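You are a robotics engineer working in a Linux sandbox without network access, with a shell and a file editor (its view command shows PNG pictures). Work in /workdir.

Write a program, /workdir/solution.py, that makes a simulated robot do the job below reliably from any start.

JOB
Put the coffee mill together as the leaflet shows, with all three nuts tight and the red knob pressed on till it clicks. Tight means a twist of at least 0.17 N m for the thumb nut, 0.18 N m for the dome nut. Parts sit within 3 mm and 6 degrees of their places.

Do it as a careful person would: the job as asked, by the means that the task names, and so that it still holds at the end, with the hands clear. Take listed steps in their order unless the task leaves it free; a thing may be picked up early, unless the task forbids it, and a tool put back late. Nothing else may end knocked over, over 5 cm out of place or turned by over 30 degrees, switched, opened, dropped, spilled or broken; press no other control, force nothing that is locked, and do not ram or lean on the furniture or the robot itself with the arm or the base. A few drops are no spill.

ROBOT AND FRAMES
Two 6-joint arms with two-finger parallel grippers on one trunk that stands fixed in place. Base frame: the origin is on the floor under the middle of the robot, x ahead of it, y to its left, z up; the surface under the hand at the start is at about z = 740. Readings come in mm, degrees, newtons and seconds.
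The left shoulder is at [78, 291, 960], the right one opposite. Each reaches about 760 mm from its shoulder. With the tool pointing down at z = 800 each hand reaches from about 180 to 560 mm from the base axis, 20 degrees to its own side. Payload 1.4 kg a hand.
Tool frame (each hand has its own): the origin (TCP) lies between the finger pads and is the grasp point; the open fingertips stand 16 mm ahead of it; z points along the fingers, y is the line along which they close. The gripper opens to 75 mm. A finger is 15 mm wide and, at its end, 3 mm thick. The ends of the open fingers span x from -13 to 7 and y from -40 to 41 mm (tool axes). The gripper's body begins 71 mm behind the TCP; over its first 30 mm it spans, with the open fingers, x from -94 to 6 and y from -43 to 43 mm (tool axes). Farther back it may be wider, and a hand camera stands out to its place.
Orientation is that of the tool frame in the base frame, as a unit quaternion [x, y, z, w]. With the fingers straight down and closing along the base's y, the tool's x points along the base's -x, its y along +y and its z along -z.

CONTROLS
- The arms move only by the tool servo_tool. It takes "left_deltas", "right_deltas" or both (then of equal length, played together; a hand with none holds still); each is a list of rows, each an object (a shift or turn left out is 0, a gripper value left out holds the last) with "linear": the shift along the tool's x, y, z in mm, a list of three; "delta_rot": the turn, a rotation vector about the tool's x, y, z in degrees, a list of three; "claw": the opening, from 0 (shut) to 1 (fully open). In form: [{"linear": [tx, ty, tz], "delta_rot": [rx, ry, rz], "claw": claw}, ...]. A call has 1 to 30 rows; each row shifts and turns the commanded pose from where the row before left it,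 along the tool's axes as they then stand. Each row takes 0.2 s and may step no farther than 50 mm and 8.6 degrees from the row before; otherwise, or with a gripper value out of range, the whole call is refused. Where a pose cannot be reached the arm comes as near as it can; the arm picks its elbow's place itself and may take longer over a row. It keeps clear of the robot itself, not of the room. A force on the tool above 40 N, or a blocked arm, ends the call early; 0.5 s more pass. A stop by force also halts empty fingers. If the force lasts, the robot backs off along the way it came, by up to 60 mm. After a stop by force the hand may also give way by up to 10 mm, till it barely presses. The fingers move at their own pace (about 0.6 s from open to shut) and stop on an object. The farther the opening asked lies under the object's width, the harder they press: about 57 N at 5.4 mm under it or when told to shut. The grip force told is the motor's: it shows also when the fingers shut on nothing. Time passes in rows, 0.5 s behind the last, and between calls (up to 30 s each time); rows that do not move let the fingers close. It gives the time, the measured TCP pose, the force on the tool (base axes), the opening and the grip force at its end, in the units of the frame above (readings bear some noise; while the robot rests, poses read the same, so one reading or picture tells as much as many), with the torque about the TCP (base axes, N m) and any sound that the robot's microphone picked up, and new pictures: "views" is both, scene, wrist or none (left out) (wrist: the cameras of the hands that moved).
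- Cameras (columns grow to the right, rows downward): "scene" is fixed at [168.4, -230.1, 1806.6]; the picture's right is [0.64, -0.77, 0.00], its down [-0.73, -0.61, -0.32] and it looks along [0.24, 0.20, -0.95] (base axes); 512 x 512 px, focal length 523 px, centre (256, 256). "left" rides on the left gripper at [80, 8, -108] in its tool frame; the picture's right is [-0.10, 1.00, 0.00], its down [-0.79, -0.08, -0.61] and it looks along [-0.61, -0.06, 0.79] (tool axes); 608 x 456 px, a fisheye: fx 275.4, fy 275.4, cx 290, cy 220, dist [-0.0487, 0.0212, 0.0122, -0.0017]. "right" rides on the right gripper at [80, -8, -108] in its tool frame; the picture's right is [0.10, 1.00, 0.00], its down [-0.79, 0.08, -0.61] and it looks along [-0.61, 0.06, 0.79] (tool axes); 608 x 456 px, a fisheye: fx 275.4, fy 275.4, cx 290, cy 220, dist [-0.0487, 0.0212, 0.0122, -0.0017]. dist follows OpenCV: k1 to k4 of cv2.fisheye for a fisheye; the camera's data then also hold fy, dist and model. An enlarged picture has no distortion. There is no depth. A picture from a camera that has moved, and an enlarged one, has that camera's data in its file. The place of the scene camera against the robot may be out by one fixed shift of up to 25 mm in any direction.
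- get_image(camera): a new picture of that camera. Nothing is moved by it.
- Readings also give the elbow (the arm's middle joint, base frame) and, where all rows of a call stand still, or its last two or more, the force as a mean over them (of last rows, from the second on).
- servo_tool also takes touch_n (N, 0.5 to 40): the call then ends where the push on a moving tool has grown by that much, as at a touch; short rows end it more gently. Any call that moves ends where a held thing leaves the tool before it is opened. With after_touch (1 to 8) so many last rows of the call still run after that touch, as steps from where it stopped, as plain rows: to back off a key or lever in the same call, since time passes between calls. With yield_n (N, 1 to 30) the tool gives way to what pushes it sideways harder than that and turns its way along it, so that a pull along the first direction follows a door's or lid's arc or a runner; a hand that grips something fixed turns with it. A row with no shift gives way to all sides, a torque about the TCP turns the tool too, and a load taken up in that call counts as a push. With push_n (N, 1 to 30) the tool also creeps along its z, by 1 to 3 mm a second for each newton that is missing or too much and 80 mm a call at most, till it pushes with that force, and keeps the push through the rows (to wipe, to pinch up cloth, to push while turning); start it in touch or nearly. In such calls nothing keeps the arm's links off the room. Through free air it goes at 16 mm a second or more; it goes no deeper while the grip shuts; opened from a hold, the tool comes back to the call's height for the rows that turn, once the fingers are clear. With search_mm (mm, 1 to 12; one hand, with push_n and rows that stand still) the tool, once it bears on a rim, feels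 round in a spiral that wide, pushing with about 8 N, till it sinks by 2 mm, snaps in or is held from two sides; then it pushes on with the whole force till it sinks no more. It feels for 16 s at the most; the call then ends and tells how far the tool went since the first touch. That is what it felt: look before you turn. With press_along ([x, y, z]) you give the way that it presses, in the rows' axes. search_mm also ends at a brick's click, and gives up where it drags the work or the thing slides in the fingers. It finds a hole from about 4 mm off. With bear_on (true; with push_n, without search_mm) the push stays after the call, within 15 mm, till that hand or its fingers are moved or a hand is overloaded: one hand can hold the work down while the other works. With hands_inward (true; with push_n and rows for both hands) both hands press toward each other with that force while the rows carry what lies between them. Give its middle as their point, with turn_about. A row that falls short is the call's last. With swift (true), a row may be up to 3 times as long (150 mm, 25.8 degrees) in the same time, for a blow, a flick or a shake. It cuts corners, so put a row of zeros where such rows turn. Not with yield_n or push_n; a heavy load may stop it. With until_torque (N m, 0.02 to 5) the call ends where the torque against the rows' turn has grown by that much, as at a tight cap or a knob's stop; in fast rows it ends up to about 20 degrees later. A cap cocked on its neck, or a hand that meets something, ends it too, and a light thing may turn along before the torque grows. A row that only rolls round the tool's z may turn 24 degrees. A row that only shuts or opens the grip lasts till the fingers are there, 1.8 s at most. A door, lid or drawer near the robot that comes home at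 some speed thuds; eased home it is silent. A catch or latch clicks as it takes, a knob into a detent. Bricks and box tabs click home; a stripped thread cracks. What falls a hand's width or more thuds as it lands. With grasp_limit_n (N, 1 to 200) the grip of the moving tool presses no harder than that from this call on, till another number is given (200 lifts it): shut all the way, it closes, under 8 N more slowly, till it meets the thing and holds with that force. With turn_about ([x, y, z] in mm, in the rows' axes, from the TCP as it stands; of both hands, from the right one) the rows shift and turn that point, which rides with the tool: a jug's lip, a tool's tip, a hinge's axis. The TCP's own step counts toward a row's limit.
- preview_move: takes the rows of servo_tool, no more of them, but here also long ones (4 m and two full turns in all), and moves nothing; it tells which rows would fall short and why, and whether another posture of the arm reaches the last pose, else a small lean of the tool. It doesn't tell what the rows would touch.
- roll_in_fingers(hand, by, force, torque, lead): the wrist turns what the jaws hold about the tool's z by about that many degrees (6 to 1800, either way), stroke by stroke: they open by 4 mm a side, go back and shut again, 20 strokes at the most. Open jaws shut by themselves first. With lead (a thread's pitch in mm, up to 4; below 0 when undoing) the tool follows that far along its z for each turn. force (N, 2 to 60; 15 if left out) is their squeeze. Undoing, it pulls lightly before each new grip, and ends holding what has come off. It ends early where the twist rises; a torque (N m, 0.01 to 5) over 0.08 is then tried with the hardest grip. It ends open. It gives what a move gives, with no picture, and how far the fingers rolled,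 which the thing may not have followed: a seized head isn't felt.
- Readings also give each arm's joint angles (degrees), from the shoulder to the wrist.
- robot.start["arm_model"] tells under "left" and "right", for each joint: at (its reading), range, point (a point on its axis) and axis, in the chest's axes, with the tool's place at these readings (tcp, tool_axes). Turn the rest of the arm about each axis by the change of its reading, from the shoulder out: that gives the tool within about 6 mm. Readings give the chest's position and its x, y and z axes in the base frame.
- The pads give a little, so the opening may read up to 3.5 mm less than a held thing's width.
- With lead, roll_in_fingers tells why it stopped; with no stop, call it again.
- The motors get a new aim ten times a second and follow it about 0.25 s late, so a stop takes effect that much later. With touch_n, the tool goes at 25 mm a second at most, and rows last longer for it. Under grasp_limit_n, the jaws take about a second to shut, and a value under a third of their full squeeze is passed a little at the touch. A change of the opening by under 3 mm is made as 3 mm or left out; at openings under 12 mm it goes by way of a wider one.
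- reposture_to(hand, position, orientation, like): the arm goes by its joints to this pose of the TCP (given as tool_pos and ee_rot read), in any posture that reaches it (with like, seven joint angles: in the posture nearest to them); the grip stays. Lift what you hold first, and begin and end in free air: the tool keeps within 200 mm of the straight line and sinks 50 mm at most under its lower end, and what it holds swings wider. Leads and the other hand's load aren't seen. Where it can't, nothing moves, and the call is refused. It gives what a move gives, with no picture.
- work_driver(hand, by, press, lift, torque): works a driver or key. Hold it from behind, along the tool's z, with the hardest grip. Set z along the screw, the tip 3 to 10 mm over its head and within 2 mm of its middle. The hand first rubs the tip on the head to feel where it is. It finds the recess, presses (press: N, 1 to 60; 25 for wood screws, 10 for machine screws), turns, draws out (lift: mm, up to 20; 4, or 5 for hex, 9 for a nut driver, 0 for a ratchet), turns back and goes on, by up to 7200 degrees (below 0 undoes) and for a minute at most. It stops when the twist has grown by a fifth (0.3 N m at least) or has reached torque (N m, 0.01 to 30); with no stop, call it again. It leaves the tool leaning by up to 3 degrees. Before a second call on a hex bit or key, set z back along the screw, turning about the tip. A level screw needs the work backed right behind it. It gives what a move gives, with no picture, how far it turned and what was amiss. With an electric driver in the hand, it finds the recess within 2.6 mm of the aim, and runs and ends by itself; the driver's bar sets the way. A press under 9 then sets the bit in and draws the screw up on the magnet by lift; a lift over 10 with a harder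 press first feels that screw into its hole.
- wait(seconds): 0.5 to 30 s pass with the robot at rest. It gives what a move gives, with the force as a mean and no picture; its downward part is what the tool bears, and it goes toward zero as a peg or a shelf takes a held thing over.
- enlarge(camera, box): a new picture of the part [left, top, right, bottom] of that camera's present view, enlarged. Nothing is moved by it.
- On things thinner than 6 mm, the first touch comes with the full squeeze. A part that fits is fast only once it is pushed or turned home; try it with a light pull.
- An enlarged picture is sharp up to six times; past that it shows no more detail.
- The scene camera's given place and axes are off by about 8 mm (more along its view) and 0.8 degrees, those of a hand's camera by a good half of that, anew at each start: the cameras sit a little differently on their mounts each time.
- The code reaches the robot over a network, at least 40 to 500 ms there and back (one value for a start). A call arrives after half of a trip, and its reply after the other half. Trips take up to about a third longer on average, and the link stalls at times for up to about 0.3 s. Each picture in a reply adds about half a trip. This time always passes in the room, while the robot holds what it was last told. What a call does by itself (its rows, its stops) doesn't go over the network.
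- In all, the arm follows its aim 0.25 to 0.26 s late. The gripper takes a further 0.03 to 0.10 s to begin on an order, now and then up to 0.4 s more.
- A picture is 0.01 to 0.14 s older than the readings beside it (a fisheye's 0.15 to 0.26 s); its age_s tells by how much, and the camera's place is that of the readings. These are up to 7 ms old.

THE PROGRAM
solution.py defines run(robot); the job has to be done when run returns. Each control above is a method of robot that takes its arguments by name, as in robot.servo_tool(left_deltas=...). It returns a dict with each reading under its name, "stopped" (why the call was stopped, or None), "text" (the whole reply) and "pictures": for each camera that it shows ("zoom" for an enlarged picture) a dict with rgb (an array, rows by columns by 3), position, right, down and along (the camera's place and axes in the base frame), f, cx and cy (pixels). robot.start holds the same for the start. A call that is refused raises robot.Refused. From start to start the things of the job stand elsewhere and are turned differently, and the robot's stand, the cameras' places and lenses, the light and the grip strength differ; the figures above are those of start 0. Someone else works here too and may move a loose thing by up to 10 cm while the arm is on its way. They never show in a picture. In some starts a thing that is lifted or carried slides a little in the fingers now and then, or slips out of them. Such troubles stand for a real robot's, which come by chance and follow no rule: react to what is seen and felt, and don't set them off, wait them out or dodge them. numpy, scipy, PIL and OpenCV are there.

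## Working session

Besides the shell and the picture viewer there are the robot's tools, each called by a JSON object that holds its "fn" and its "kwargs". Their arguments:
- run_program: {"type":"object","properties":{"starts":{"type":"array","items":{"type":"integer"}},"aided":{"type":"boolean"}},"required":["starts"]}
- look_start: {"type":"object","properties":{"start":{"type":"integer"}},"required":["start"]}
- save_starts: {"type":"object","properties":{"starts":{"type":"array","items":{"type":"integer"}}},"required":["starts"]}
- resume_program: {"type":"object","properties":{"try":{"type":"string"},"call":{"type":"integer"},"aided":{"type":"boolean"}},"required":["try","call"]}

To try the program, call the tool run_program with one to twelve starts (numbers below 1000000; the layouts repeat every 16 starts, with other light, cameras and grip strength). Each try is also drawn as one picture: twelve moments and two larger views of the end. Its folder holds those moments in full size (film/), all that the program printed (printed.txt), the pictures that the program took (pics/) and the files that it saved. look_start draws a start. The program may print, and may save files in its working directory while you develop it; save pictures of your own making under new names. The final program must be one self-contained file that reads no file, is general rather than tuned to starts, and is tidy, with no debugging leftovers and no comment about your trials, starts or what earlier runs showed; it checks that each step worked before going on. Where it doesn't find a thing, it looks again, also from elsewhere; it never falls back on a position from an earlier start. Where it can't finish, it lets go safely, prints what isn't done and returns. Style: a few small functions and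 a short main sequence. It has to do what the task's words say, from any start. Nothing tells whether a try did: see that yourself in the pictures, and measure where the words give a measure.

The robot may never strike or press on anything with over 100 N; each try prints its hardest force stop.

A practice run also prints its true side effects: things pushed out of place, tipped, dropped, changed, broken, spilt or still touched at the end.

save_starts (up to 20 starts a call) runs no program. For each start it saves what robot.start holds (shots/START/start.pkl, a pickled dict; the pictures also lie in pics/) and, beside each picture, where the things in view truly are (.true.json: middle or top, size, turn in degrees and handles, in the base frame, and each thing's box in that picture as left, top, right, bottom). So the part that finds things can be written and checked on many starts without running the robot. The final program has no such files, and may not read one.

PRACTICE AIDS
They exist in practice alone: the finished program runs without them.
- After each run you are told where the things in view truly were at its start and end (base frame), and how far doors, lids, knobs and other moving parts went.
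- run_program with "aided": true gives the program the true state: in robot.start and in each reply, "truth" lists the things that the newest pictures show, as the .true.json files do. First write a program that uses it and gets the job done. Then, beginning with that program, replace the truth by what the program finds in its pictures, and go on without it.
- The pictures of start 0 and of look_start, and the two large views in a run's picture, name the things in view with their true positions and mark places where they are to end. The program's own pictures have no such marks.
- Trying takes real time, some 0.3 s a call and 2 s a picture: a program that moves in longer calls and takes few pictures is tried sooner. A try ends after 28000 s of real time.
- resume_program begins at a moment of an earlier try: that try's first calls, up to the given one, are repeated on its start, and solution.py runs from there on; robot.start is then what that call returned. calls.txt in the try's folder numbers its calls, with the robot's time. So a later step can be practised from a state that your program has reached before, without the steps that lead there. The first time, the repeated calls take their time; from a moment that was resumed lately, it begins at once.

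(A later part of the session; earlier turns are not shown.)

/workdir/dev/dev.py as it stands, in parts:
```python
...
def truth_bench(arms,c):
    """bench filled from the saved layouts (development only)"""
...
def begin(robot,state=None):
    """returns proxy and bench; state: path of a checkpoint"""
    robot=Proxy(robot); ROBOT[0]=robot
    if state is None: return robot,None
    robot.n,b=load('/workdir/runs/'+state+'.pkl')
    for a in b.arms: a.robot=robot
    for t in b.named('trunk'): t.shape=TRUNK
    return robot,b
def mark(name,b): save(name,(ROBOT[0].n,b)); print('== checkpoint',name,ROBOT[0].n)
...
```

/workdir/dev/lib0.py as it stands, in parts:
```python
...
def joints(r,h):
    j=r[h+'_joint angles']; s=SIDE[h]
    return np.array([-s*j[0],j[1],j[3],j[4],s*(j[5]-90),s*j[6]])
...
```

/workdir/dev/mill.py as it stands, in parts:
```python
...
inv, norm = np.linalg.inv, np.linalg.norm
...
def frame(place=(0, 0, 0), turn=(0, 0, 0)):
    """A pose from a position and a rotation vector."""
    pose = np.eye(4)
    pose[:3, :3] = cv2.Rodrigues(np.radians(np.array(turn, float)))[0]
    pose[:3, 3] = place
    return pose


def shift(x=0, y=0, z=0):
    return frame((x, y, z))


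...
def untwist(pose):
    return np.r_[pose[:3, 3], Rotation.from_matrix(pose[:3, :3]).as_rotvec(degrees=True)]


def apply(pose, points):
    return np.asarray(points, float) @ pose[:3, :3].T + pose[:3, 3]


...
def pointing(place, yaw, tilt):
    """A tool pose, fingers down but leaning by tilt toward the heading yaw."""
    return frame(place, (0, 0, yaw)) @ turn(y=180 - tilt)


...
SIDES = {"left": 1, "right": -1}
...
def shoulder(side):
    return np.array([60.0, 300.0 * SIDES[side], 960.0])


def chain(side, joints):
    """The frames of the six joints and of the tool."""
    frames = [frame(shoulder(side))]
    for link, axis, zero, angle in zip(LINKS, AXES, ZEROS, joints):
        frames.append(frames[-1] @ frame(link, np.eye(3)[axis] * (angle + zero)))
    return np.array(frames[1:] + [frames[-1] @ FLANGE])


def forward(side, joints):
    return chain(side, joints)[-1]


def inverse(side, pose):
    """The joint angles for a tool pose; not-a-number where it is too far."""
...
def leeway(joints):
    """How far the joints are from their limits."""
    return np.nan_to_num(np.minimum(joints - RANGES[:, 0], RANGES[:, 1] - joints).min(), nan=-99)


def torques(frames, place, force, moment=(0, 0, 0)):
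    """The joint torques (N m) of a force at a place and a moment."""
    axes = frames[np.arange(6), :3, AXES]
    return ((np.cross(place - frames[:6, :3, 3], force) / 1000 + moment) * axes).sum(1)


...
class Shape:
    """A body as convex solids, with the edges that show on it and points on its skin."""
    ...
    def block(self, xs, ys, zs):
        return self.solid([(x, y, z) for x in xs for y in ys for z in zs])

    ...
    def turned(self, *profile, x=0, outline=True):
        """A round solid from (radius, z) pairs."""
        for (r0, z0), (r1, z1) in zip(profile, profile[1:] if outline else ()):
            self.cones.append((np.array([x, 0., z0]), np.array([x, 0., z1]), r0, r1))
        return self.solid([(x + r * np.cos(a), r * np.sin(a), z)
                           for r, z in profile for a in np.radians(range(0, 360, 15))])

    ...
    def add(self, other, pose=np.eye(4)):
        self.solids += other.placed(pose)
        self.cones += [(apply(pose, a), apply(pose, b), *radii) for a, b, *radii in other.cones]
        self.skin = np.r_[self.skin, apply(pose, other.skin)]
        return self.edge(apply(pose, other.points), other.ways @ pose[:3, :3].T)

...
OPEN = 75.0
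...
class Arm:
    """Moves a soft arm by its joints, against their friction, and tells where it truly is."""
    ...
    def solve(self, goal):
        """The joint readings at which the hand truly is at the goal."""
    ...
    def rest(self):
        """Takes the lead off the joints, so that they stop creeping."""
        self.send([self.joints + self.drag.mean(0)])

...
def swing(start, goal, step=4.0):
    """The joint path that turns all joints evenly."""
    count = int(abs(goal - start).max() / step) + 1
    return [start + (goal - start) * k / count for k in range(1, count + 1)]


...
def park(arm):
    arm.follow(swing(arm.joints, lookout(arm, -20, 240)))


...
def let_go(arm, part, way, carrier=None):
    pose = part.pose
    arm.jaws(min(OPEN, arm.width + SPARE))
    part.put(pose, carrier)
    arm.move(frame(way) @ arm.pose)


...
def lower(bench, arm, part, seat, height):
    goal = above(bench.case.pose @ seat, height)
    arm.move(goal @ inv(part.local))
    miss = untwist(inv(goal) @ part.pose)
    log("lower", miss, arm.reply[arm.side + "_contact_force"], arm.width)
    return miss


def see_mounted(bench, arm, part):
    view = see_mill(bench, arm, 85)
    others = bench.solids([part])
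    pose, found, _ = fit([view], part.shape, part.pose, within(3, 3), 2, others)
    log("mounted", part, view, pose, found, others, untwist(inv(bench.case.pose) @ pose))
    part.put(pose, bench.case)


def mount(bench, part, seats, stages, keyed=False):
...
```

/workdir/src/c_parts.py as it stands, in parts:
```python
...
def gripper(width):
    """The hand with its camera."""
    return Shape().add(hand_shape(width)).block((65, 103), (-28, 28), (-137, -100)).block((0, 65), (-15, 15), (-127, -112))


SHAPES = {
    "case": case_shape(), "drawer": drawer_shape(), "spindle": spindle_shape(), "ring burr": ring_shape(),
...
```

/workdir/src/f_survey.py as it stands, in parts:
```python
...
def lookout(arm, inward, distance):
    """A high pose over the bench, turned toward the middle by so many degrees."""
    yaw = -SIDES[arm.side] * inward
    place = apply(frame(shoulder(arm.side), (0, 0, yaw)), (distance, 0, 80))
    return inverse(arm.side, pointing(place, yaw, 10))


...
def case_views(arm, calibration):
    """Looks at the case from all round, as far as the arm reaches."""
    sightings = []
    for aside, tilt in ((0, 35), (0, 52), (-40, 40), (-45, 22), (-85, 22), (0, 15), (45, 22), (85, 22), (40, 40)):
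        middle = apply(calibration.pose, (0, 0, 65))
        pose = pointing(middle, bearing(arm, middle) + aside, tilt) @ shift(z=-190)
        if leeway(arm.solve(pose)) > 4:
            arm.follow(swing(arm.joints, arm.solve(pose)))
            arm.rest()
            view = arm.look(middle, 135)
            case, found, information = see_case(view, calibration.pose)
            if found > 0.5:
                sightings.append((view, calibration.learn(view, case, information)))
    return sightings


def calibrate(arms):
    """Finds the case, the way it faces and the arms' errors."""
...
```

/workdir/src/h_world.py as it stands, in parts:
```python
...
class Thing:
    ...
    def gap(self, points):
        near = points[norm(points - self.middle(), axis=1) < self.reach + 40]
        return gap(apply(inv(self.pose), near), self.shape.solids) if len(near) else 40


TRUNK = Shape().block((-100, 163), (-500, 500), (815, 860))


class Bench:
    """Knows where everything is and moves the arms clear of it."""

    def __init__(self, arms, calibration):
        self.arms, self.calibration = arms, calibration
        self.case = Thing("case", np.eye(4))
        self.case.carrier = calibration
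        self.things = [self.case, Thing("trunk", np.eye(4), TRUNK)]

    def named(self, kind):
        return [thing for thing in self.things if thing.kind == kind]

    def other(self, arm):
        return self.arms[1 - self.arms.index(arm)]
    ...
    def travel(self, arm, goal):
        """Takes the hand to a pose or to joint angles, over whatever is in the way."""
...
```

```bash
cd /workdir; cat src/i_handling.py src/j_fitting.py dev/dev.py dev/build.py dev/v.sh solution.py; tail -30 runs/022_start6/calls.txt | cut -c1-600
```

```text
# ---------------------------------------------------------------- taking hold and letting go

ROUND, ALONG, ACROSS = range(0, 360, 15), (0, 180), (90, 270)
# kind: where the fingertips go, the part's width there, the hand's headings on the part
GRIPS = {
    "case": [((0, y, 92), 45, ALONG) for y in (-44.3, 44.3)] + [((x, 0, 92), 45, ACROSS) for x in (-44.3, 44.3)],
    "drawer": [((x, 24, 22), 5, ACROSS) for x in (-40.6, 40.6)] + [((x, -3.8, 31), 8, ALONG) for x in (-20, 20)],
    "spindle": [((0, 0, 58), 10, ROUND)], "ring burr": [((0, 0, 14.5), 42, ROUND)], "hopper": [((0, 0, 33), 66, ROUND)],
    "thumb nut": [((0, 0, 4), 24, ROUND)], "bush": [((0, 0, 13), 21, ROUND)], "lid": [((0, 0, 5.5), 30, ROUND)],
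    "collar": [((0, 0, 1.5), 34, ROUND)], "crank": [((0, 0, 2), 22, ROUND), ((25, 0, 1.5), 12, ALONG)],
    "dome nut": [((0, 0, 1.5), 26, ROUND)], "knob": [((0, 0, 4), 28, ROUND)],
}
TILTS = (0, 8, 16, 24, 32, 40, 48, -8, -16)
SPARE = 14


def above(pose, height):
    return shift(z=height) @ pose


def pinching(place, yaw, tilt):
    """The tool pose whose fingertips reach down to a place."""
    forward_by = np.clip(tilt / 10, -3.5, 3.5)
    corner = (6.5 - abs(forward_by)) * abs(np.sin(np.radians(tilt)))
    return above(pointing(place, yaw, tilt) @ shift(-forward_by, 0, -16), corner)


class Grip:
    """A hand's pose on a part."""

    def __init__(self, arm, pose, width, tilt):
        self.arm, self.pose, self.width, self.tilt = arm, pose, width, tilt
        self.opening = min(OPEN, width + SPARE)

    def ease(self, bench, pose, way, but=()):
        """How well the open hand gets to the part at a pose, coming along a way; below 0 it can't."""
        hands = [frame(np.multiply(way, share)) @ pose @ self.pose for share in (0, 0.4, 1)]
        spare = min(leeway(self.arm.solve(hand)) for hand in hands[::2]) - 2
        if spare < 0:
            return -1
        skin = gripper(self.opening).skin
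        room = min(bench.room(apply(hand, skin), self.arm, but) for hand in hands) - 2
        height = apply(hands[0], skin[skin[:, 2] < -20])[:, 2].min() - MAT - 6
        return min(spare / 12, room / 6, height / 6, 1)


def grips(bench, part, tilts=TILTS):
    """The grips that the part's own shape leaves free."""
    for place, width, yaws in GRIPS[part.kind]:
        for yaw, tilt in ((yaw, tilt) for yaw in yaws for tilt in tilts):
            pose = pinching(place, yaw, tilt)
            if part.kind == "case" or gap(apply(pose, gripper(min(OPEN, width + SPARE)).skin), part.shape.solids) > 3:
                yield from (Grip(arm, pose, width, tilt) for arm in bench.arms)


def choose(bench, part, candidates, goals, way, tilt=0, but=()):
    """The best grip that serves both where the part lies and at one of the goals, and that goal."""
    def merit(grip, ease):
        return ease ** 0.5 - abs(grip.tilt - tilt) / 100

    lift = (0, 0, hover_height(part))
    rated = [(grip.ease(bench, part.pose, lift, [part]), grip) for grip in candidates]
    best = (-9, None, None)
    for ease, grip in sorted((pair for pair in rated if pair[0] > 0), key=lambda pair: -merit(pair[1], pair[0])):
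        for goal in sorted(goals, key=lambda goal: abs(wrap(heading((goal @ grip.pose)[:3, 1]) - 90
                                                            - bearing(grip.arm, goal[:3, 3])))):
            if merit(grip, ease) > best[0] + 0.02:
                both = min(ease, grip.ease(bench, goal, way, [part, *but]))
                if both > 0 and merit(grip, both) > best[0]:
                    best = (merit(grip, both), grip, goal)
    return best[1:]


def hover_height(part):
    return 70 if part.kind == "spindle" else 40


def locate(bench, arm, part, reach=12):
    """Looks at a part on the mat and notes where it lies; tells whether it was there."""
    view, others = arm.look(part.middle(), part.reach + reach + 8), bench.solids([part])
    guesses = [dropped(view.sweep(part.shape, part.pose, reach, 0.8, others)[1], view, part.kind), part.pose]
    pose, found, _ = max((fit([view], part.shape, guess, on_the_mat(guess), 1.2, others) for guess in guesses),
                         key=lambda result: result[1])
    log("locate", part, view, pose, found, others)
    if found > 0.5:
        part.put(pose)
    return found > 0.5


def see_mill(bench, arm, radius=100):
    """Looks at the case, and takes it to be where this hand's camera sees it."""
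    case = bench.case
    view, others = arm.look(apply(case.pose, (0, 0, TOP)), radius), bench.solids([case])
    guesses = [view.sweep(CASE, case.pose, 10, 1.0, others)[1], case.pose]
    pose, found, _ = max((fit([view], CASE, guess, within(4, (0.7, 0.7, 3)), 1.5, others) for guess in guesses),
                         key=lambda result: result[1])
    log("mill", case, view, pose, found, others)
    case.put(pose, bench.calibration)
    return view


def see_held(bench, arm, part, view=None):
    """Measures how a part sits in the fingers."""
    view = view or arm.look(part.middle(), part.reach + 15)
    others, holds = bench.solids([part]), within(2, (1.5, 1.5, 3))
    guesses = [view.sweep(part.shape, part.pose, 8, 0.8, others)[1], part.pose]
    pose, found, _ = max((fit([view], part.shape, guess, holds, 1.2, others) for guess in guesses),
                         key=lambda result: result[1])
    log("held", part, view, pose, found, others)
    part.put(pose, arm)
    return found


def take(bench, part, grip):
    """Picks a part off the mat."""
    arm = grip.arm
    arm.jaws(grip.opening)
    bench.travel(arm, above(part.pose @ grip.pose, hover_height(part)))
    arm.rest()
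    if not locate(bench, arm, part):
        raise Failed(f"the {part.kind} is not where it was")
    arm.move(above(part.pose @ grip.pose, hover_height(part)), 2)
    arm.move(above(part.pose @ grip.pose, 3))
    arm.rest()
    locate(bench, arm, part, 5)
    arm.settle(part.pose @ grip.pose, 1)
    arm.jaws(0)
    log("shut", part.kind, arm.width, untwist(inv(part.pose @ grip.pose) @ arm.pose))
    if not grip.width - 6 < arm.width < grip.width + 3:
        raise Failed(f"the fingers missed the {part.kind}")
    part.put(part.pose, arm)


def lift(bench, arm, part, height):
    arm.move(above(arm.pose, height))
    arm.rest()
    see_held(bench, arm, part)


def let_go(arm, part, way, carrier=None):
    pose = part.pose
    arm.jaws(min(OPEN, arm.width + SPARE))
    part.put(pose, carrier)
    arm.move(frame(way) @ arm.pose)


def set_down(bench, arm, part, goal):
    """Stands a held part on the mat."""
    bench.travel(arm, above(goal @ inv(part.local), 30))
    arm.move(above(goal @ inv(part.local), 4), 1.5)
    arm.move(above(goal @ inv(part.local), -2))
    let_go(arm, part, (0, 0, hover_height(part)))
    part.put(goal)
    arm.rest()
    locate(bench, arm, part)
# ---------------------------------------------------------------- fitting the parts

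def aim(bench, arm, part, seat, height, tolerance=0.5, keyed=False):
    """Brings a held part right over its seat, by pictures that show them both."""
    for _ in range(6):
        arm.rest()
        see_held(bench, arm, part, see_mill(bench, arm, 75))
        goal = above(bench.case.pose @ seat, height)
        miss = untwist(inv(goal) @ part.pose)
        log("aim", miss)
        if norm(miss[:2]) < tolerance and abs(miss[2]) < 1.5 and norm(miss[3:5]) < 1.2 and (abs(miss[5]) < 1 or not keyed):
            break
        arm.settle(goal @ inv(part.local), tolerance, part.local[:3, 3], (1, 1, 0.4, 0.5, 0.5, 0.6 if keyed else 0.05))


def lower(bench, arm, part, seat, height):
    goal = above(bench.case.pose @ seat, height)
    arm.move(goal @ inv(part.local))
    miss = untwist(inv(goal) @ part.pose)
    log("lower", miss, arm.reply[arm.side + "_contact_force"], arm.width)
    return miss


def see_mounted(bench, arm, part):
    view = see_mill(bench, arm, 85)
    others = bench.solids([part])
    pose, found, _ = fit([view], part.shape, part.pose, within(3, 3), 2, others)
    log("mounted", part, view, pose, found, others, untwist(inv(bench.case.pose) @ pose))
    part.put(pose, bench.case)


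def mount(bench, part, seats, stages, keyed=False):
    clear = stages[0] + 12
    goals = [bench.case.pose @ seat for seat in seats]
    grip, goal = choose(bench, part, grips(bench, part), goals, (0, 0, clear), but=[bench.case] * 0)
    log("plan", part.kind, grip and (grip.arm.side, grip.tilt))
    arm, seat = grip.arm, inv(bench.case.pose) @ goal
    take(bench, part, grip)
    lift(bench, arm, part, 25)
    bench.travel(arm, above(goal @ inv(part.local), clear))
    for height in stages:
        aim(bench, arm, part, seat, height + 5, 1.5, keyed)
        aim(bench, arm, part, seat, height + 1.5, 0.5, keyed)
    lower(bench, arm, part, seat, -3)
    return arm, seat
"""development harness: counts calls, logs views, saves states"""
import sys,os,pickle,time,subprocess
sys.path.insert(0,'/workdir/dev')
subprocess.run([sys.executable,'/workdir/dev/build.py'])
import mill
from mill import *
np.set_printoptions(precision=2,suppress=True,linewidth=220)
class Proxy:
    def __init__(s,robot): s.robot=robot; s.start=robot.start; s.n=0; s.Refused=robot.Refused; s.truth={}; s.see(robot.start)
    def see(s,r):
        for t in r.get('truth') or []: s.truth.setdefault(t['name'],{})[0 if t['name']!='thumb nut' else tuple(t['centre'])]=t
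    def __getattr__(s,k):
        if k.startswith('__') or k=='robot': raise AttributeError(k)
        def f(**kw):
            r=getattr(s.robot,k)(**kw); s.n+=1; s.see(r); s.last=r; return r
        return f
    def __getstate__(s): return dict(n=s.n,truth=s.truth,start=None)
    def __setstate__(s,d): s.__dict__.update(d)
def _vstate(s):
    d=dict(s.__dict__); d['rgb']=cv2.imencode('.png',d['rgb'])[1]; d.pop('image'); d.pop('vivid'); d['grains']={}; return d
def _vset(s,d):
    View.__init__(s,dict(rgb=cv2.imdecode(d.pop('rgb'),1),f=0,cx=0,cy=0),None); s.__dict__.update(d)
View.__getstate__=_vstate; View.__setstate__=_vset
def save(name,obj): pickle.dump(obj,open(name+'.pkl','wb'))
def load(path): return pickle.load(open(path,'rb'))
def draw(v,shape,T,others=(),im=None):
    if im is None: im=(255*(v.rgb[:,:,::-1]/255.)**.7).astype(np.uint8).copy()
    P,u,n=v.edges(shape,T,others)
    if len(u):
        e,w=v.match(u,n,2)
        for p,ee,ww in zip(u,e,w): cv2.circle(im,tuple((p*16).astype(int)),12,(0,255,0) if abs(ee)<1.5 and ww>.3 else(255,0,255),-1,cv2.LINE_AA,4)
    return im
def plain(v): return (255*(v.rgb[::-1,::-1,::-1]/255.)**.7).astype(np.uint8).copy()
NAMES={'case':'mill case','drawer':'grounds drawer','spindle':'burr spindle','ring burr':'ring burr','hopper':'copper hopper','bush':'bearing bush','lid':'hopper lid','collar':'notched collar','crank':'mill crank','thumb nut':'thumb nut','dome nut':'dome nut','knob':'crank knob'}
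def true_pose(name,t): return on_mat(*t['centre'][:2],t['yaw'])@shift(*{'drawer':(0,-39),'crank':(-41,0)}.get(name,(0,0)))
def truth_bench(arms,c):
    """bench filled from the saved layouts (development only)"""
    import lay
    b=Bench(arms,c); best=None
    for s in range(16):
        ts=lay.things(s); t=[t for t in ts if t['name']=='mill case'][0]
        d=norm(np.array(t['centre'][:2])-c.pose[:2,3]+[-5,0])+5*abs(wrap(t['yaw']-heading(c.pose[:3,0])))
        if best is None or d<best[0]: best=(d,s,ts,t)
    d,s,ts,t=best; off=shift(*(c.pose[:2,3]-t['centre'][:2])); print('layout',s,'offset',off[:2,3])
    back={v:k for k,v in NAMES.items()}
    for t in ts:
        k=back.get(t['name'])
        if k=='knob':
            b.things.append(Thing(k,off@on_mat(*t['centre'][:2],t['yaw'])@LYING))
        elif k and k!='case': b.things.append(Thing(k,off@true_pose(k,t)))
        elif not k and 'leaflet' not in t['name']:
            w,h,z=t['size']; b.things.append(Thing('clutter',off@on_mat(*t['centre'][:2],t['yaw']),Shape().block((-w/2,w/2),(-h/2,h/2),(0,z))))
        elif not k:
            w,h,z=t['size']; b.things.append(Thing('clutter',off@on_mat(*t['centre'][:2],t['yaw']),Shape().solid([(x,y,zz) for x in(-w/2,w/2) for y,zz in((-h/2,0),(h/2,0),(h/2,z),(-h/2,10))])))
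    return b
def _tstate(s):
    d=dict(s.__dict__)
    if s.kind in SHAPES: d['shape']=None
    return d
def _tset(s,d):
    s.__dict__.update(d)
    if s.shape is None: s.shape=SHAPES[s.kind]
Thing.__getstate__=_tstate; Thing.__setstate__=_tset
ROBOT=[None]; COUNT=[0]
def _log(tag,*a):
    n=ROBOT[0].n if ROBOT[0] else 0
    if tag=='joints':
        r=a[0].reply; sd=a[0].side
        if ROBOT[0]: open('joints.txt','a').write(' '.join('%.3f'%x for x in [n,r.get('clock',0),SIDES[sd],*a[0].joints,*a[0].order,*r[sd+'_contact_force'],*r[sd+'_ft_torque'],a[0].width])+'\n')
    elif len(a)>1 and isinstance(a[1],View):
        part,v,T,found,others=a[:5]; COUNT[0]+=1
        d=untwist(inv(part.pose@frame(part.shape.middle()))@T@frame(part.shape.middle()))
        print(f'[{n}] {tag} {part.kind} #{COUNT[0]} found {found:.2f} moved {np.round(d,1)} at {np.round(T[:3,3],1)} lean {lean(T):.1f}',*a[5:])
        if ROBOT[0]:
            os.makedirs('v',exist_ok=True); cv2.imwrite(f'v/{COUNT[0]:03d}.jpg',draw(v,part.shape,T,others)[::-1,::-1])
    else: print(f'[{n}] {tag}',*[np.round(x,2) if isinstance(x,(float,np.ndarray)) else x for x in a])
mill.log=log=_log
def begin(robot,state=None):
    """returns proxy and bench; state: path of a checkpoint"""
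    robot=Proxy(robot); ROBOT[0]=robot
    if state is None: return robot,None
    robot.n,b=load('/workdir/runs/'+state+'.pkl')
    for a in b.arms: a.robot=robot
    for t in b.named('trunk'): t.shape=TRUNK
    return robot,b
def mark(name,b): save(name,(ROBOT[0].n,b)); print('== checkpoint',name,ROBOT[0].n)
def peek(name,arm,place=None,radius=0):
    v=arm.look(place,radius); os.makedirs('v',exist_ok=True); cv2.imwrite(f'v/{name}.jpg',plain(v)); return v
def _astate(s):
    d=dict(s.__dict__); d['reply']=None; d['lens']={k:(v if k!='rgb' else np.zeros((456,608,3),np.uint8)[:456]) for k,v in d['lens'].items()}; return d
Arm.__getstate__=_astate
import glob,sys,re
src='\n\n'.join(open(f).read().rstrip('\n')+'\n' for f in sorted(glob.glob('/workdir/src/*.py')))
open('/workdir/dev/mill.py','w').write(src+'\n\ndef log(*a): pass\n')
if len(sys.argv)>1: open('/workdir/solution.py','w').write(re.sub(r'(?m)^ *log\(.*\n','',src))
#!/bin/bash
# v.sh COLS SCALE [run dir] [names...]: montage of logged overlays
d=${3:-$(ls -d /workdir/runs/* | tail -1)}; [ -d "$d" ] || d=$(ls -d /workdir/runs/$3* | tail -1)
c=$1; s=$2; shift; shift; shift
if [ $# -gt 0 ]; then f=""; for n in "$@"; do f="$f $(ls $d/v/$n.jpg)"; done; else f=$(ls $d/v/*.jpg); fi
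python /workdir/dev/m.py $c $s $f
import sys; sys.path.insert(0,'/workdir/dev')
from dev import *
def done(b,arm,part,way=45):
    let_go(arm,part,(0,0,way),b.case); arm.rest(); see_mounted(b,arm,part); b.travel(arm,lookout(arm,-20,240))
def run(robot):
    robot,_=begin(robot); arms=[Arm(robot,s) for s in SIDES]
    for a in arms: park(a)
    c=calibrate(arms); b=truth_bench(arms,c); mark('s0',b)
    part=b.named('spindle')[0]
    arm,seat=mount(b,part,[frame((0,0,79),(0,0,y)) for y in range(0,360,90)],[11]); done(b,arm,part,60); mark('s1',b)
    part=b.named('ring burr')[0]
    arm,seat=mount(b,part,[frame((0,0,90),(0,0,y)) for y in (0,180)],[103,10],True); done(b,arm,part,95); mark('s2',b)
1 4.3 s servo_tool
2 7.9 s servo_tool
3 11.7 s servo_tool
4 12.7 s servo_tool
5 13.0 s get_image
6 16.9 s servo_tool
7 20.7 s servo_tool
8 21.7 s servo_tool
9 22.0 s get_image
10 25.9 s servo_tool
11 31.5 s servo_tool
12 32.5 s servo_tool
13 32.8 s enlarge
14 35.1 s servo_tool
```

```bash
cd /workdir; ls runs/022_start6; cat runs/022_start6/printed.txt | tail -20; cat runs/022_start6/joints.txt
```

```text
calls.txt
film
film.png
joints.txt
pics
printed.txt
solution.py
Traceback (most recent call last):
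  File "solution.py", line 8, in run
    c=calibrate(arms); b=truth_bench(arms,c); mark('s0',b)
  File "/workdir/dev/mill.py", line 821, in calibrate
    sightings += case_views(arm, calibration)
                 ~~~~~~~~~~^^^^^^^^^^^^^^^^^^
  File "/workdir/dev/mill.py", line 804, in case_views
    arm.follow(swing(arm.joints, arm.solve(pose)))
    ~~~~~~~~~~^^^^^^^^^^^^^^^^^^^^^^^^^^^^^^^^^^^^
  File "/workdir/dev/mill.py", line 605, in follow
    self.send(orders + orders[-1:], **options)
    ~~~~~~~~~^^^^^^^^^^^^^^^^^^^^^^^^^^^^^^^^^
  File "/workdir/dev/mill.py", line 594, in send
    raise Failed(f"the {self.side} arm was held up: {reply['stopped'] or 'out of reach'}")
mill.Failed: the left arm was held up: out of reach
1.000 4.300 1.000 19.729 -5.405 94.780 80.174 -0.181 0.064 20.270 -6.049 95.520 79.539 -0.630 -0.540 4.700 0.600 4.300 0.020 0.100 0.100 75.000
2.000 7.900 -1.000 -19.792 -4.800 94.446 80.338 -0.018 -0.209 -20.270 -6.049 95.520 79.539 0.630 0.540 6.100 -0.100 4.000 -0.070 0.080 -0.060 75.000
3.000 11.700 1.000 -35.366 15.176 72.881 82.398 0.290 0.181 -35.270 16.215 71.777 82.998 0.630 -0.540 -6.100 4.600 -6.300 -0.090 0.010 0.010 75.000
4.000 12.700 1.000 -35.325 15.131 72.867 82.454 0.292 0.250 -35.366 15.176 72.881 82.398 0.290 0.181 0.500 -0.200 0.100 0.010 -0.020 -0.020 75.000
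6.000 16.900 1.000 19.582 -5.089 94.590 80.392 -0.190 -0.848 20.270 -6.049 95.520 79.539 -0.630 -0.540 4.600 0.100 4.300 0.000 0.110 -0.090 75.000
7.000 20.700 -1.000 35.147 15.232 72.911 82.509 1.008 -0.069 35.270 16.215 71.777 82.998 0.630 0.540 -6.800 -4.800 -6.400 0.110 -0.010 -0.030 75.000
8.000 21.700 -1.000 35.040 15.298 72.760 82.668 1.160 -0.083 35.147 15.232 72.911 82.509 1.008 -0.069 0.100 -0.100 0.000 -0.010 0.000 -0.030 75.000
10.000 25.900 -1.000 -19.895 -5.121 94.782 80.174 -0.173 0.268 -20.270 -6.049 95.520 79.539 -0.630 0.540 5.300 -0.300 4.200 0.040 0.070 0.000 75.000
11.000 31.500 1.000 -40.098 -27.621 133.080 39.360 -0.474 1.515 -40.283 -27.998 133.841 38.472 -1.091 1.117 4.200 -1.100 3.600 0.080 0.080 0.030 75.000
12.000 32.500 1.000 -40.130 -27.373 132.922 39.342 -0.342 1.545 -40.098 -27.621 133.080 39.360 -0.474 1.515 1.000 0.300 0.700 0.010 0.020 0.010 75.000
14.000 35.100 1.000 -40.193 -43.189 143.330 36.983 -0.215 2.279 -38.952 -68.870 161.637 31.721 -1.296 3.345 1.000 -2.500 4.700 0.120 0.050 0.000 75.000
```

View /workdir/dev/leaf.png

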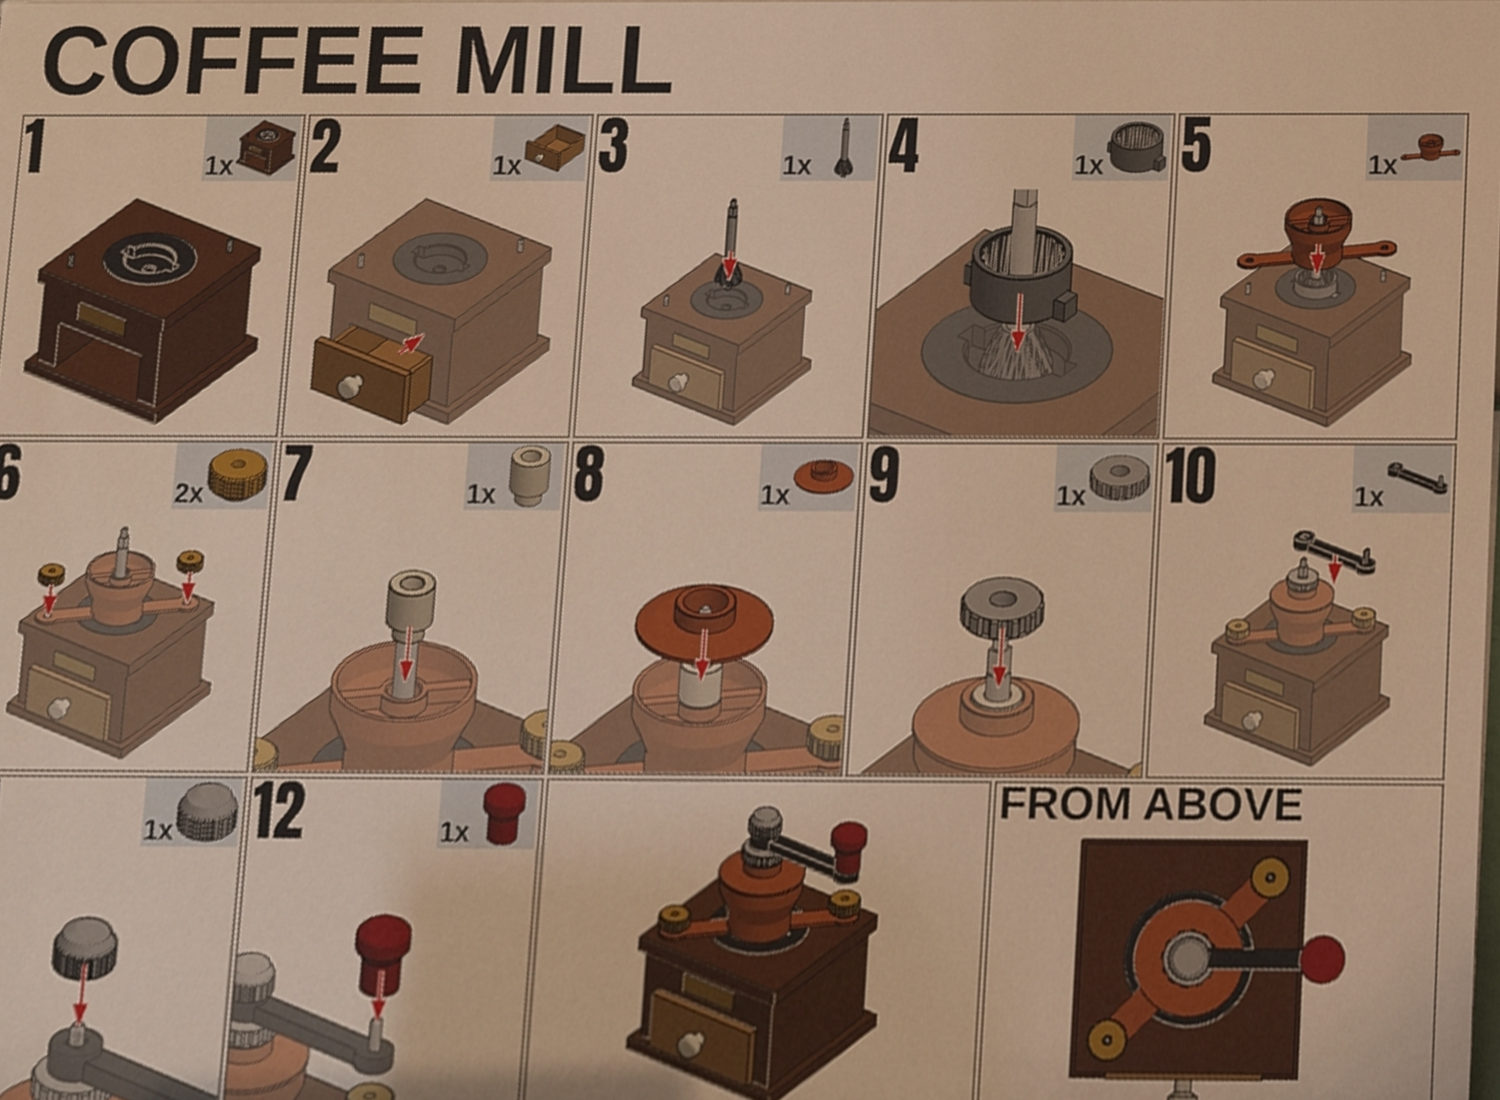

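```bash
cd /workdir; cat > solution.py <<'E'
import sys; sys.path.insert(0,'/workdir/dev')
from dev import *
def run(robot):
    robot,_=begin(robot); arms=[Arm(robot,s) for s in SIDES]
    for a in arms: park(a)
    a=arms[0]; first=True
    for j1 in (10,-20,-45,-70):
        for tilt in (0,25,50):
            line=''
            for z in (780,860,950):
                for d in (320,280,240,200,160,120):
                    place=apply(frame(shoulder('left')*[1,1,0],(0,0,j1)),(d,0,z))
                    q=inverse('left',pointing(place,j1,tilt))
                    if leeway(q)<1: line+=f' z{z}:lim{d}'; break
                    rows=[]; last=a.order
                    path=swing(a.order,q,10)
                    for p in path:
                        s=untwist(inv(forward('left',last))@forward('left',p)); last=p
                        rows.append({'linear':s[:3].tolist(),'delta_rot':s[3:].tolist()})
                    r=robot.preview_move(left_deltas=rows)
                    if first: print(r['text']); first=False
                    if 'short' in r['text'] and 'no row' not in r['text'].lower():
                        line+=f' z{z}:d{d} q{np.round(q[1:4])}'; open('t.txt','a').write(r['text']+'\n'); break
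            print(j1,tilt,line)
E
```

```text
(no output)
```

{"fn": "run_program", "kwargs": {"starts": [6]}}

```text
start 6: the program ran to its end; ended at 47 s after 137 calls; force stops 0; side effects: none; picture: runs/023_start6/film.png
truly, at the start (base frame, mm): mill case middle [330.0, 90.0, 796.0], turned -104.0 degrees; grounds drawer middle [328.0, 274.0, 763.0], turned -69.0 degrees; burr spindle middle [503.0, -231.0, 797.0], turned 32.0 degrees; ring burr middle [408.0, -60.0, 751.0], turned -93.0 degrees; copper hopper middle [472.0, 231.0, 763.0], turned -85.0 degrees; bearing bush middle [558.0, 168.0, 754.0], turned 85.0 degrees; hopper lid middle [504.0, 74.0, 747.0], turned 141.0 degrees; notched collar middle [471.0, -142.0, 744.0], turned 8.0 degrees; mill crank middle [284.0, -114.0, 753.0], turned -110.0 degrees; thumb nut middle [398.0, -168.0, 747.0], turned 122.0 degrees; thumb nut middle [467.0, -46.0, 747.0], turned 175.0 degrees; dome nut middle [531.0, -172.0, 749.0], turned 138.0 degrees; crank knob middle [426.0, -238.0, 753.0], turned -101.0 degrees; spindle rest middle [535.0, -78.0, 750.0], turned 90.0 degrees
truly, at the end (base frame, mm): mill case middle [330.0, 90.0, 796.0], turned -104.0 degrees; grounds drawer middle [328.0, 274.0, 763.0], turned -69.0 degrees; burr spindle middle [503.0, -231.0, 797.0], turned 32.0 degrees; ring burr middle [408.0, -60.0, 751.0], turned -93.0 degrees; copper hopper middle [472.0, 231.0, 763.0], turned -85.0 degrees; bearing bush middle [558.0, 168.0, 754.0], turned 85.0 degrees; hopper lid middle [504.0, 74.0, 747.0], turned 141.0 degrees; notched collar middle [471.0, -142.0, 744.0], turned 8.0 degrees; mill crank middle [284.0, -114.0, 753.0], turned -110.0 degrees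; thumb nut middle [398.0, -168.0, 747.0], turned 122.0 degrees; thumb nut middle [467.0, -46.0, 747.0], turned 175.0 degrees; dome nut middle [531.0, -172.0, 749.0], turned 138.0 degrees; crank knob middle [426.0, -238.0, 753.0], turned -101.0 degrees; dark bar middle [302.0, 535.0, 748.0], turned -90.0 degrees; dark bar middle [252.0, 535.0, 748.0], turned -90.0 degrees; linen tray middle [485.0, 530.0, 763.0], turned -90.0 degrees
every row is in reach
10 0  z780:d120 q[ -1. 159.  22.] z860:d160 q[ -8. 141.  48.]
10 25  z780:d240 q[  3. 156.  -4.] z860:d200 q[-25. 153.  27.] z950:d160 q[-41. 139.  57.]
10 50  z780:lim240 z860:d200 q[-57. 174.  14.] z950:d200 q[-58. 153.  35.]
-20 0  z780:d120 q[ -1. 159.  22.] z860:d160 q[ -8. 141.  48.]
-20 25  z780:d240 q[  3. 156.  -4.] z860:d200 q[-25. 153.  27.] z950:d160 q[-41. 139.  57.]
-20 50  z780:lim240 z860:d200 q[-57. 174.  14.] z950:d200 q[-58. 153.  35.]
-45 0  z780:d200 q[ 14. 140.  25.] z860:d160 q[ -8. 141.  48.]
-45 25  z780:d280 q[ 11. 147.  -2.] z860:d200 q[-25. 153.  27.] z950:d160 q[-41. 139.  57.]
-45 50  z780:d280 q[ 13. 171. -54.] z860:d200 q[-57. 174.  14.] z950:d200 q[-58. 153.  35.]
-70 0  z780:d320 q[ 34. 109.  37.] z860:d320 q[ 25. 102.  53.]
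-70 25  z780:d320 q[ 17. 137.   0.] z860:d320 q[  4. 130.  21.] z950:d160 q[-41. 139.  57.]
-70 50  z780:d320 q[ 17. 161. -49.] z860:d320 q[ -9. 156. -17.] z950:d200 q[-58. 153.  35.]
```

```bash
cd /workdir; cut -c1-420 runs/023_start6/t.txt | head -30
```

```text
left hand would fall short: row 6, 7 (row 6: the arm would meet the robot's body; short by 26.0 mm and 1.0 degrees; no clear posture reaches the last pose from here; it does with the tool turned by [-12.0, 9.0, 0.0] degrees about the base axes)
left hand would fall short: row 5 (row 5: the arm would meet the robot's body; short by 11.0 mm and 1.0 degrees; no clear posture reaches the last pose from here; it does with the tool turned by [-15.0, -3.0, 0.0] degrees about the base axes)
left hand would fall short: row 9 (row 9: the arm would meet the robot's body; short by 13.0 mm and 1.0 degrees; no clear posture reaches the last pose from here; it does with the tool turned by [-11.0, 9.0, -4.0] degrees about the base axes)
left hand would fall short: row 6 (row 6: the arm would meet the robot's body; short by 28.0 mm and 2.0 degrees; no clear posture reaches the last pose from here; it does with the tool turned by [-13.0, -2.0, -6.0] degrees about the base axes)
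left hand would fall short: row 5 (row 5: the arm would meet the robot's body; short by 12.0 mm and 1.0 degrees; no clear posture reaches the last pose from here; it does with the tool turned by [-11.0, 9.0, -4.0] degrees about the base axes)
left hand would fall short: row 5, 6, 7, 8 (row 5: the arm would meet the robot's body; short by 6.0 mm and 1.0 degrees; no clear posture reaches the last pose from here; it does with the tool turned by [5.0, 12.0, 8.0] degrees about the base axes)
left hand would fall short: row 5, 6 (row 5: the arm would meet the robot's body; short by 8.0 mm and 3.0 degrees; no clear posture reaches the last pose from here; it does with the tool turned by [-19.0, -3.0, -23.0] degrees about the base axes)
left hand would fall short: row 6, 7 (row 6: the arm would meet the robot's body; short by 27.0 mm and 3.0 degrees; no clear posture reaches the last pose from here)
left hand would fall short: row 5 (row 5: the arm would meet the robot's body; short by 12.0 mm and 2.0 degrees; no clear posture reaches the last pose from here; it does with the tool turned by [-14.0, 5.0, 0.0] degrees about the base axes)
left hand would fall short: row 9 (row 9: the arm would meet the robot's body; short by 17.0 mm and 3.0 degrees; no clear posture reaches the last pose from here; it does with the tool turned by [-5.0, 13.0, -4.0] degrees about the base axes)
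left hand would fall short: row 6 (row 6: the arm would meet the robot's body; short by 33.0 mm and 6.0 degrees; no clear posture reaches the last pose from here; it does with the tool turned by [-13.0, 5.0, -6.0] degrees about the base axes)
left hand would fall short: row 5 (row 5: the arm would meet the robot's body; short by 15.0 mm and 3.0 degrees; no clear posture reaches the last pose from here; it does with the tool turned by [-5.0, 13.0, -4.0] degrees about the base axes)
left hand would fall short: row 5, 6, 7, 8 (row 5: the arm would meet the robot's body; short by 8.0 mm and 2.0 degrees; no clear posture reaches the last pose from here; it does with the tool turned by [-3.0, 12.0, -8.0] degrees about the base axes)
left hand would fall short: row 5, 6 (row 5: the arm would meet the robot's body; short by 11.0 mm and 3.0 degrees; no clear posture reaches the last pose from here; it does with the tool turned by [-18.0, 7.0, -23.0] degrees about the base axes)
left hand would fall short: row 7 (row 7: the arm would meet the robot's body; short by 12.0 mm and 2.0 degrees; no clear posture reaches the last pose from here; it does with the tool turned by [-11.0, 11.0, 0.0] degrees about the base axes)
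left hand would fall short: row 7 (row 7: the arm would meet the robot's body; short by 26.0 mm and 6.0 degrees; no clear posture reaches the last pose from here; it does with the tool turned by [-21.0, 21.0, 0.0] degrees about the base axes)
left hand would fall short: row 9 (row 9: the arm would meet the robot's body; short by 16.0 mm and 3.0 degrees; no clear posture reaches the last pose from here; it does with the tool turned by [-10.0, 10.0, -6.0] degrees about the base axes)
left hand would fall short: row 7 (row 7: the arm would meet the robot's body; short by 41.0 mm and 9.0 degrees; no clear posture reaches the last pose from here; it does with the tool turned by [-10.0, 10.0, -6.0] degrees about the base axes)
left hand would fall short: row 7 (row 7: the arm would meet the robot's body; short by 18.0 mm and 5.0 degrees; no clear posture reaches the last pose from here; it does with the tool turned by [1.0, 14.0, -4.0] degrees about the base axes)
left hand would fall short: row 13, 14 (row 13: the arm would meet the robot's body; short by 5.0 mm and 1.0 degrees; no clear posture reaches the last pose from here; it does with the tool turned by [-7.0, 7.0, -11.0] degrees about the base axes)
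left hand would fall short: row 5, 6, 7, 8 (row 5: the arm would meet the robot's body; short by 9.0 mm and 2.0 degrees; no clear posture reaches the last pose from here; it does with the tool turned by [3.0, 12.0, -8.0] degrees about the base axes)
left hand would fall short: row 6, 7 (row 6: the arm would meet the robot's body; short by 22.0 mm and 6.0 degrees; no clear posture reaches the last pose from here; it does with the tool turned by [-14.0, 14.0, -23.0] degrees about the base axes)
left hand would fall short: row 9, 10 (row 9: the arm would meet the robot's body; short by 5.0 mm and 1.0 degrees; no clear posture reaches the last pose from here)
left hand would fall short: row 10 (row 10: the arm would meet the robot's body; short by 39.0 mm and 7.0 degrees; no clear posture reaches the last pose from here; it does with the tool turned by [-10.0, 28.0, 0.0] degrees about the base axes)
left hand would fall short: row 9, 10 (row 9: the arm would meet the robot's body; short by 19.0 mm and 3.0 degrees; no clear posture reaches the last pose from here)
left hand would fall short: row 10 (row 10: the arm would meet the robot's body; short by 37.0 mm and 7.0 degrees; no clear posture reaches the last pose from here; it does with the tool turned by [-9.0, 26.0, -13.0] degrees about the base axes)
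left hand would fall short: row 10 (row 10: the arm would meet the robot's body; short by 23.0 mm and 8.0 degrees; no clear posture reaches the last pose from here; it does with the tool turned by [7.0, 13.0, -4.0] degrees about the base axes)
left hand would fall short: row 11, 12, 13 (row 11: the arm would meet the robot's body; short by 8.0 mm and 1.0 degrees; no clear posture reaches the last pose from here)
left hand would fall short: row 10 (row 10: the arm would meet the robot's body; short by 34.0 mm and 7.0 degrees; no clear posture reaches the last pose from here)
left hand would fall short: row 8, 9, 10 (row 8: the arm would meet the robot's body; short by 10.0 mm and 3.0 degrees; no clear posture reaches the last pose from here; it does with the tool turned by [-7.0, 18.0, -23.0] degrees about the base axes)
```

```bash
cd /workdir
python - <<'E'
import re
p='/workdir/src/h_world.py'; s=open(p).read()
s=s.replace('''TRUNK = Shape().block((-100, 163), (-500, 500), (815, 860))
''','')
s=s.replace("\n\n\n\n\nclass Bench","\n\n\nclass Bench")
open(p,'w').write(s)
p='/workdir/src/c_parts.py'; s=open(p).read()
s=s.replace('''SHAPES = {''','''POST = Shape().turned((85, 860), (85, 1020), outline=False)
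TRUNK = Shape().block((-100, 163), (-500, 500), (815, 860)).add(POST, shift(60, 300)).add(POST, shift(60, -300))
SHAPES = {''')
open(p,'w').write(s)
p='/workdir/src/f_survey.py'; s=open(p).read()
s=s.replace('''        if leeway(arm.solve(pose)) > 4:''','''        if leeway(arm.solve(pose)) > 4 and gap(apply(pose, gripper(OPEN).skin), TRUNK.solids) > 25:''')
open(p,'w').write(s)
E
cat > dev/t.py <<'E'
import sys,glob; sys.path.insert(0,'/workdir/dev')
from dev import *
for f in glob.glob('/workdir/runs/0*/joints.txt'):
    d=np.loadtxt(f,ndmin=2)
    if len(d)<25: continue
    for sg,side in((1,'left'),(-1,'right')):
        e=d[d[:,2]==sg]
        if len(e)<15: continue
        q,o,F,M=e[:,3:9],e[:,9:15],e[:,15:18],e[:,18:21]
        tau=np.array([torques(chain(side,a),forward(side,a)[:3,3],b,c) for a,b,c in zip(q,F,M)])
        out=[]
        for j in range(6):
            A=np.c_[o[:,j]-q[:,j],np.ones(len(e))]; x=np.linalg.lstsq(A,tau[:,j],rcond=None)[0]
            out.append(f'{x[0]:.3f} {x[1]:+.2f} ({np.std((tau[:,j]-A@x)/x[0]):.2f}deg)')
        print(f[14:24],side,len(e),' | '.join(out))
E
python dev/t.py
cat > solution.py <<'E'
import sys; sys.path.insert(0,'/workdir/dev')
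from dev import *
def done(b,arm,part,way=45):
    let_go(arm,part,(0,0,way),b.case); arm.rest(); see_mounted(b,arm,part); b.travel(arm,lookout(arm,-20,240))
def run(robot):
    robot,_=begin(robot); arms=[Arm(robot,s) for s in SIDES]
    for a in arms: park(a)
    c=calibrate(arms); b=truth_bench(arms,c); mark('s0',b)
    part=b.named('spindle')[0]
    arm,seat=mount(b,part,[frame((0,0,79),(0,0,y)) for y in range(0,360,90)],[11]); done(b,arm,part,60); mark('s1',b)
    part=b.named('ring burr')[0]
    arm,seat=mount(b,part,[frame((0,0,90),(0,0,y)) for y in (0,180)],[103,10],True); done(b,arm,part,95); mark('s2',b)
E
```

```text
(no output)
```

{"fn": "run_program", "kwargs": {"starts": [6]}}

```text
start 6: the program ran to its end; ended at 732 s after 482 calls; force stops 0; side effects: none; picture: runs/024_start6/film.png
truly, at the start (base frame, mm): mill case middle [330.0, 90.0, 796.0], turned -104.0 degrees; grounds drawer middle [328.0, 274.0, 763.0], turned -69.0 degrees; burr spindle middle [503.0, -231.0, 797.0], turned 32.0 degrees; ring burr middle [408.0, -60.0, 751.0], turned -93.0 degrees; copper hopper middle [472.0, 231.0, 763.0], turned -85.0 degrees; bearing bush middle [558.0, 168.0, 754.0], turned 85.0 degrees; hopper lid middle [504.0, 74.0, 747.0], turned 141.0 degrees; notched collar middle [471.0, -142.0, 744.0], turned 8.0 degrees; mill crank middle [284.0, -114.0, 753.0], turned -110.0 degrees; thumb nut middle [398.0, -168.0, 747.0], turned 122.0 degrees; thumb nut middle [467.0, -46.0, 747.0], turned 175.0 degrees; dome nut middle [531.0, -172.0, 749.0], turned 138.0 degrees; crank knob middle [426.0, -238.0, 753.0], turned -101.0 degrees; spindle rest middle [535.0, -78.0, 750.0], turned 90.0 degrees
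truly, at the end (base frame, mm): mill case middle [330.0, 90.0, 796.0], turned -104.0 degrees; grounds drawer middle [328.0, 274.0, 763.0], turned -69.0 degrees; burr spindle middle [329.0, 90.0, 875.0], turned -104.0 degrees; ring burr middle [330.0, 89.0, 841.0], turned 76.0 degrees; copper hopper middle [472.0, 231.0, 763.0], turned -85.0 degrees; bearing bush middle [558.0, 168.0, 754.0], turned 85.0 degrees; hopper lid middle [504.0, 74.0, 747.0], turned 141.0 degrees; notched collar middle [471.0, -142.0, 744.0], turned 8.0 degrees; mill crank middle [284.0, -114.0, 753.0], turned -110.0 degrees; thumb nut middle [398.0, -168.0, 747.0], turned 122.0 degrees; thumb nut middle [467.0, -46.0, 747.0], turned 175.0 degrees; dome nut middle [531.0, -172.0, 749.0], turned 138.0 degrees; crank knob middle [426.0, -238.0, 753.0], turned -101.0 degrees; dark bar middle [302.0, 535.0, 748.0], turned -90.0 degrees; linen tray middle [485.0, 530.0, 763.0], turned -90.0 degrees
.  -0.  -0.2 -0.1 -0.1  0.2] at [320.9  93.9 847.5] lean 9.9
[352] aim [-0.28 -0.81  1.62  8.52 -5.6   2.81]
[366] mill case #65 found 0.93 moved [ 0.1  0.2 -0.2 -0.   0.  -0.2] at [321.1  94.4 740.6] lean 0.4
[366] held ring burr #66 found 0.87 moved [-0.   0.   0.  -0.   0.1  0.1] at [321.   93.1 847.1] lean 9.9
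[366] aim [-0.97 -0.81  1.48  8.57 -5.4   2.81]
[380] mill case #67 found 0.92 moved [ 0.9 -0.6 -0.1 -0.1 -0.1 -0.1] at [320.1  93.6 740.5] lean 0.3
[380] held ring burr #68 found 0.88 moved [-0.   0.  -0.  -0.   0.1 -0.1] at [320.6  93.6 847.8] lean 9.8
[380] aim [ 0.28 -0.89  2.25  8.41 -5.3   3.07]
[394] mill case #69 found 0.94 moved [-0.5  0.5  0.1  0.1  0.  -0.1] at [320.8  94.  740.6] lean 0.4
[394] held ring burr #70 found 0.87 moved [ 0.   0.   0.   0.2 -0.1 -0.2] at [320.1  93.  847.4] lean 9.9
[394] aim [-0.84 -0.13  5.27  8.8  -4.97  2.99]
[408] mill case #71 found 0.95 moved [ 0.3 -0.2  0.2 -0.1 -0.1  0.2] at [320.4  93.7 740.8] lean 0.3
[408] held ring burr #72 found 0.87 moved [ 0.1  0.   0.2  0.3 -0.3 -0.1] at [321.   93.  844.3] lean 10.8
[408] aim [-0.38 -1.21  1.97  9.32 -5.71  2.27]
[422] mill case #73 found 0.94 moved [-0.2  0.1 -0.2  0.   0.1 -0.1] at [320.6  94.  740.6] lean 0.4
[422] held ring burr #74 found 0.87 moved [-0.  -0.   0.  -0.1  0.2  0.1] at [320.4  92.9 844. ] lean 10.3
[422] aim [-0.69 -0.5   1.85  9.13 -5.15  3.42]
[436] mill case #75 found 0.94 moved [-0.6 -0.1 -0.3 -0.  -0.1  0.1] at [320.5  94.5 740.3] lean 0.3
[436] held ring burr #76 found 0.88 moved [-0.   0.  -0.1 -0.   0.1 -0. ] at [320.3  93.4 843.8] lean 10.4
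[436] aim [-0.89 -0.5   1.99  8.94 -5.51  2.75]
[450] mill case #77 found 0.94 moved [-0.1  0.2  0.3  0.  -0.   0.2] at [320.8  94.6 740.7] lean 0.3
[450] held ring burr #78 found 0.86 moved [-0.   0.  -0.1  0.  -0.1  0. ] at [320.6  93.9 843.4] lean 10.2
[450] aim [-0.45 -0.39  1.18  8.72 -5.63  3.07]
[464] mill case #79 found 0.93 moved [ 0.5  0.3  0.1  0.  -0.  -0.2] at [321.   94.  740.8] lean 0.3
[464] held ring burr #80 found 0.87 moved [-0.  -0.  -0.1  0.1  0.   0. ] at [320.6  93.7 843.6] lean 9.9
[464] aim [-0.18 -0.22  1.3   8.5  -5.37  3.57]
[477] lower [ 3.89  0.7  12.34 -0.55 -0.75  0.06] [1.6, -4.5, 6.4] 40.9
[481] mill case #81 found 0.94 moved [ 1.1  1.7 -0.2  0.2 -0.1  0.1] at [322.5  92.4 740.7] lean 0.6
[481] mounted ring burr #82 found 0.39 moved [ 0.2 -0.1 -1.  -0.9  0.4 -0.7] at [322.1  96.6 839. ] lean 2.0 [ -4.03  -0.44  98.35   0.62  -2.24 179.37]
== checkpoint s2 482
```

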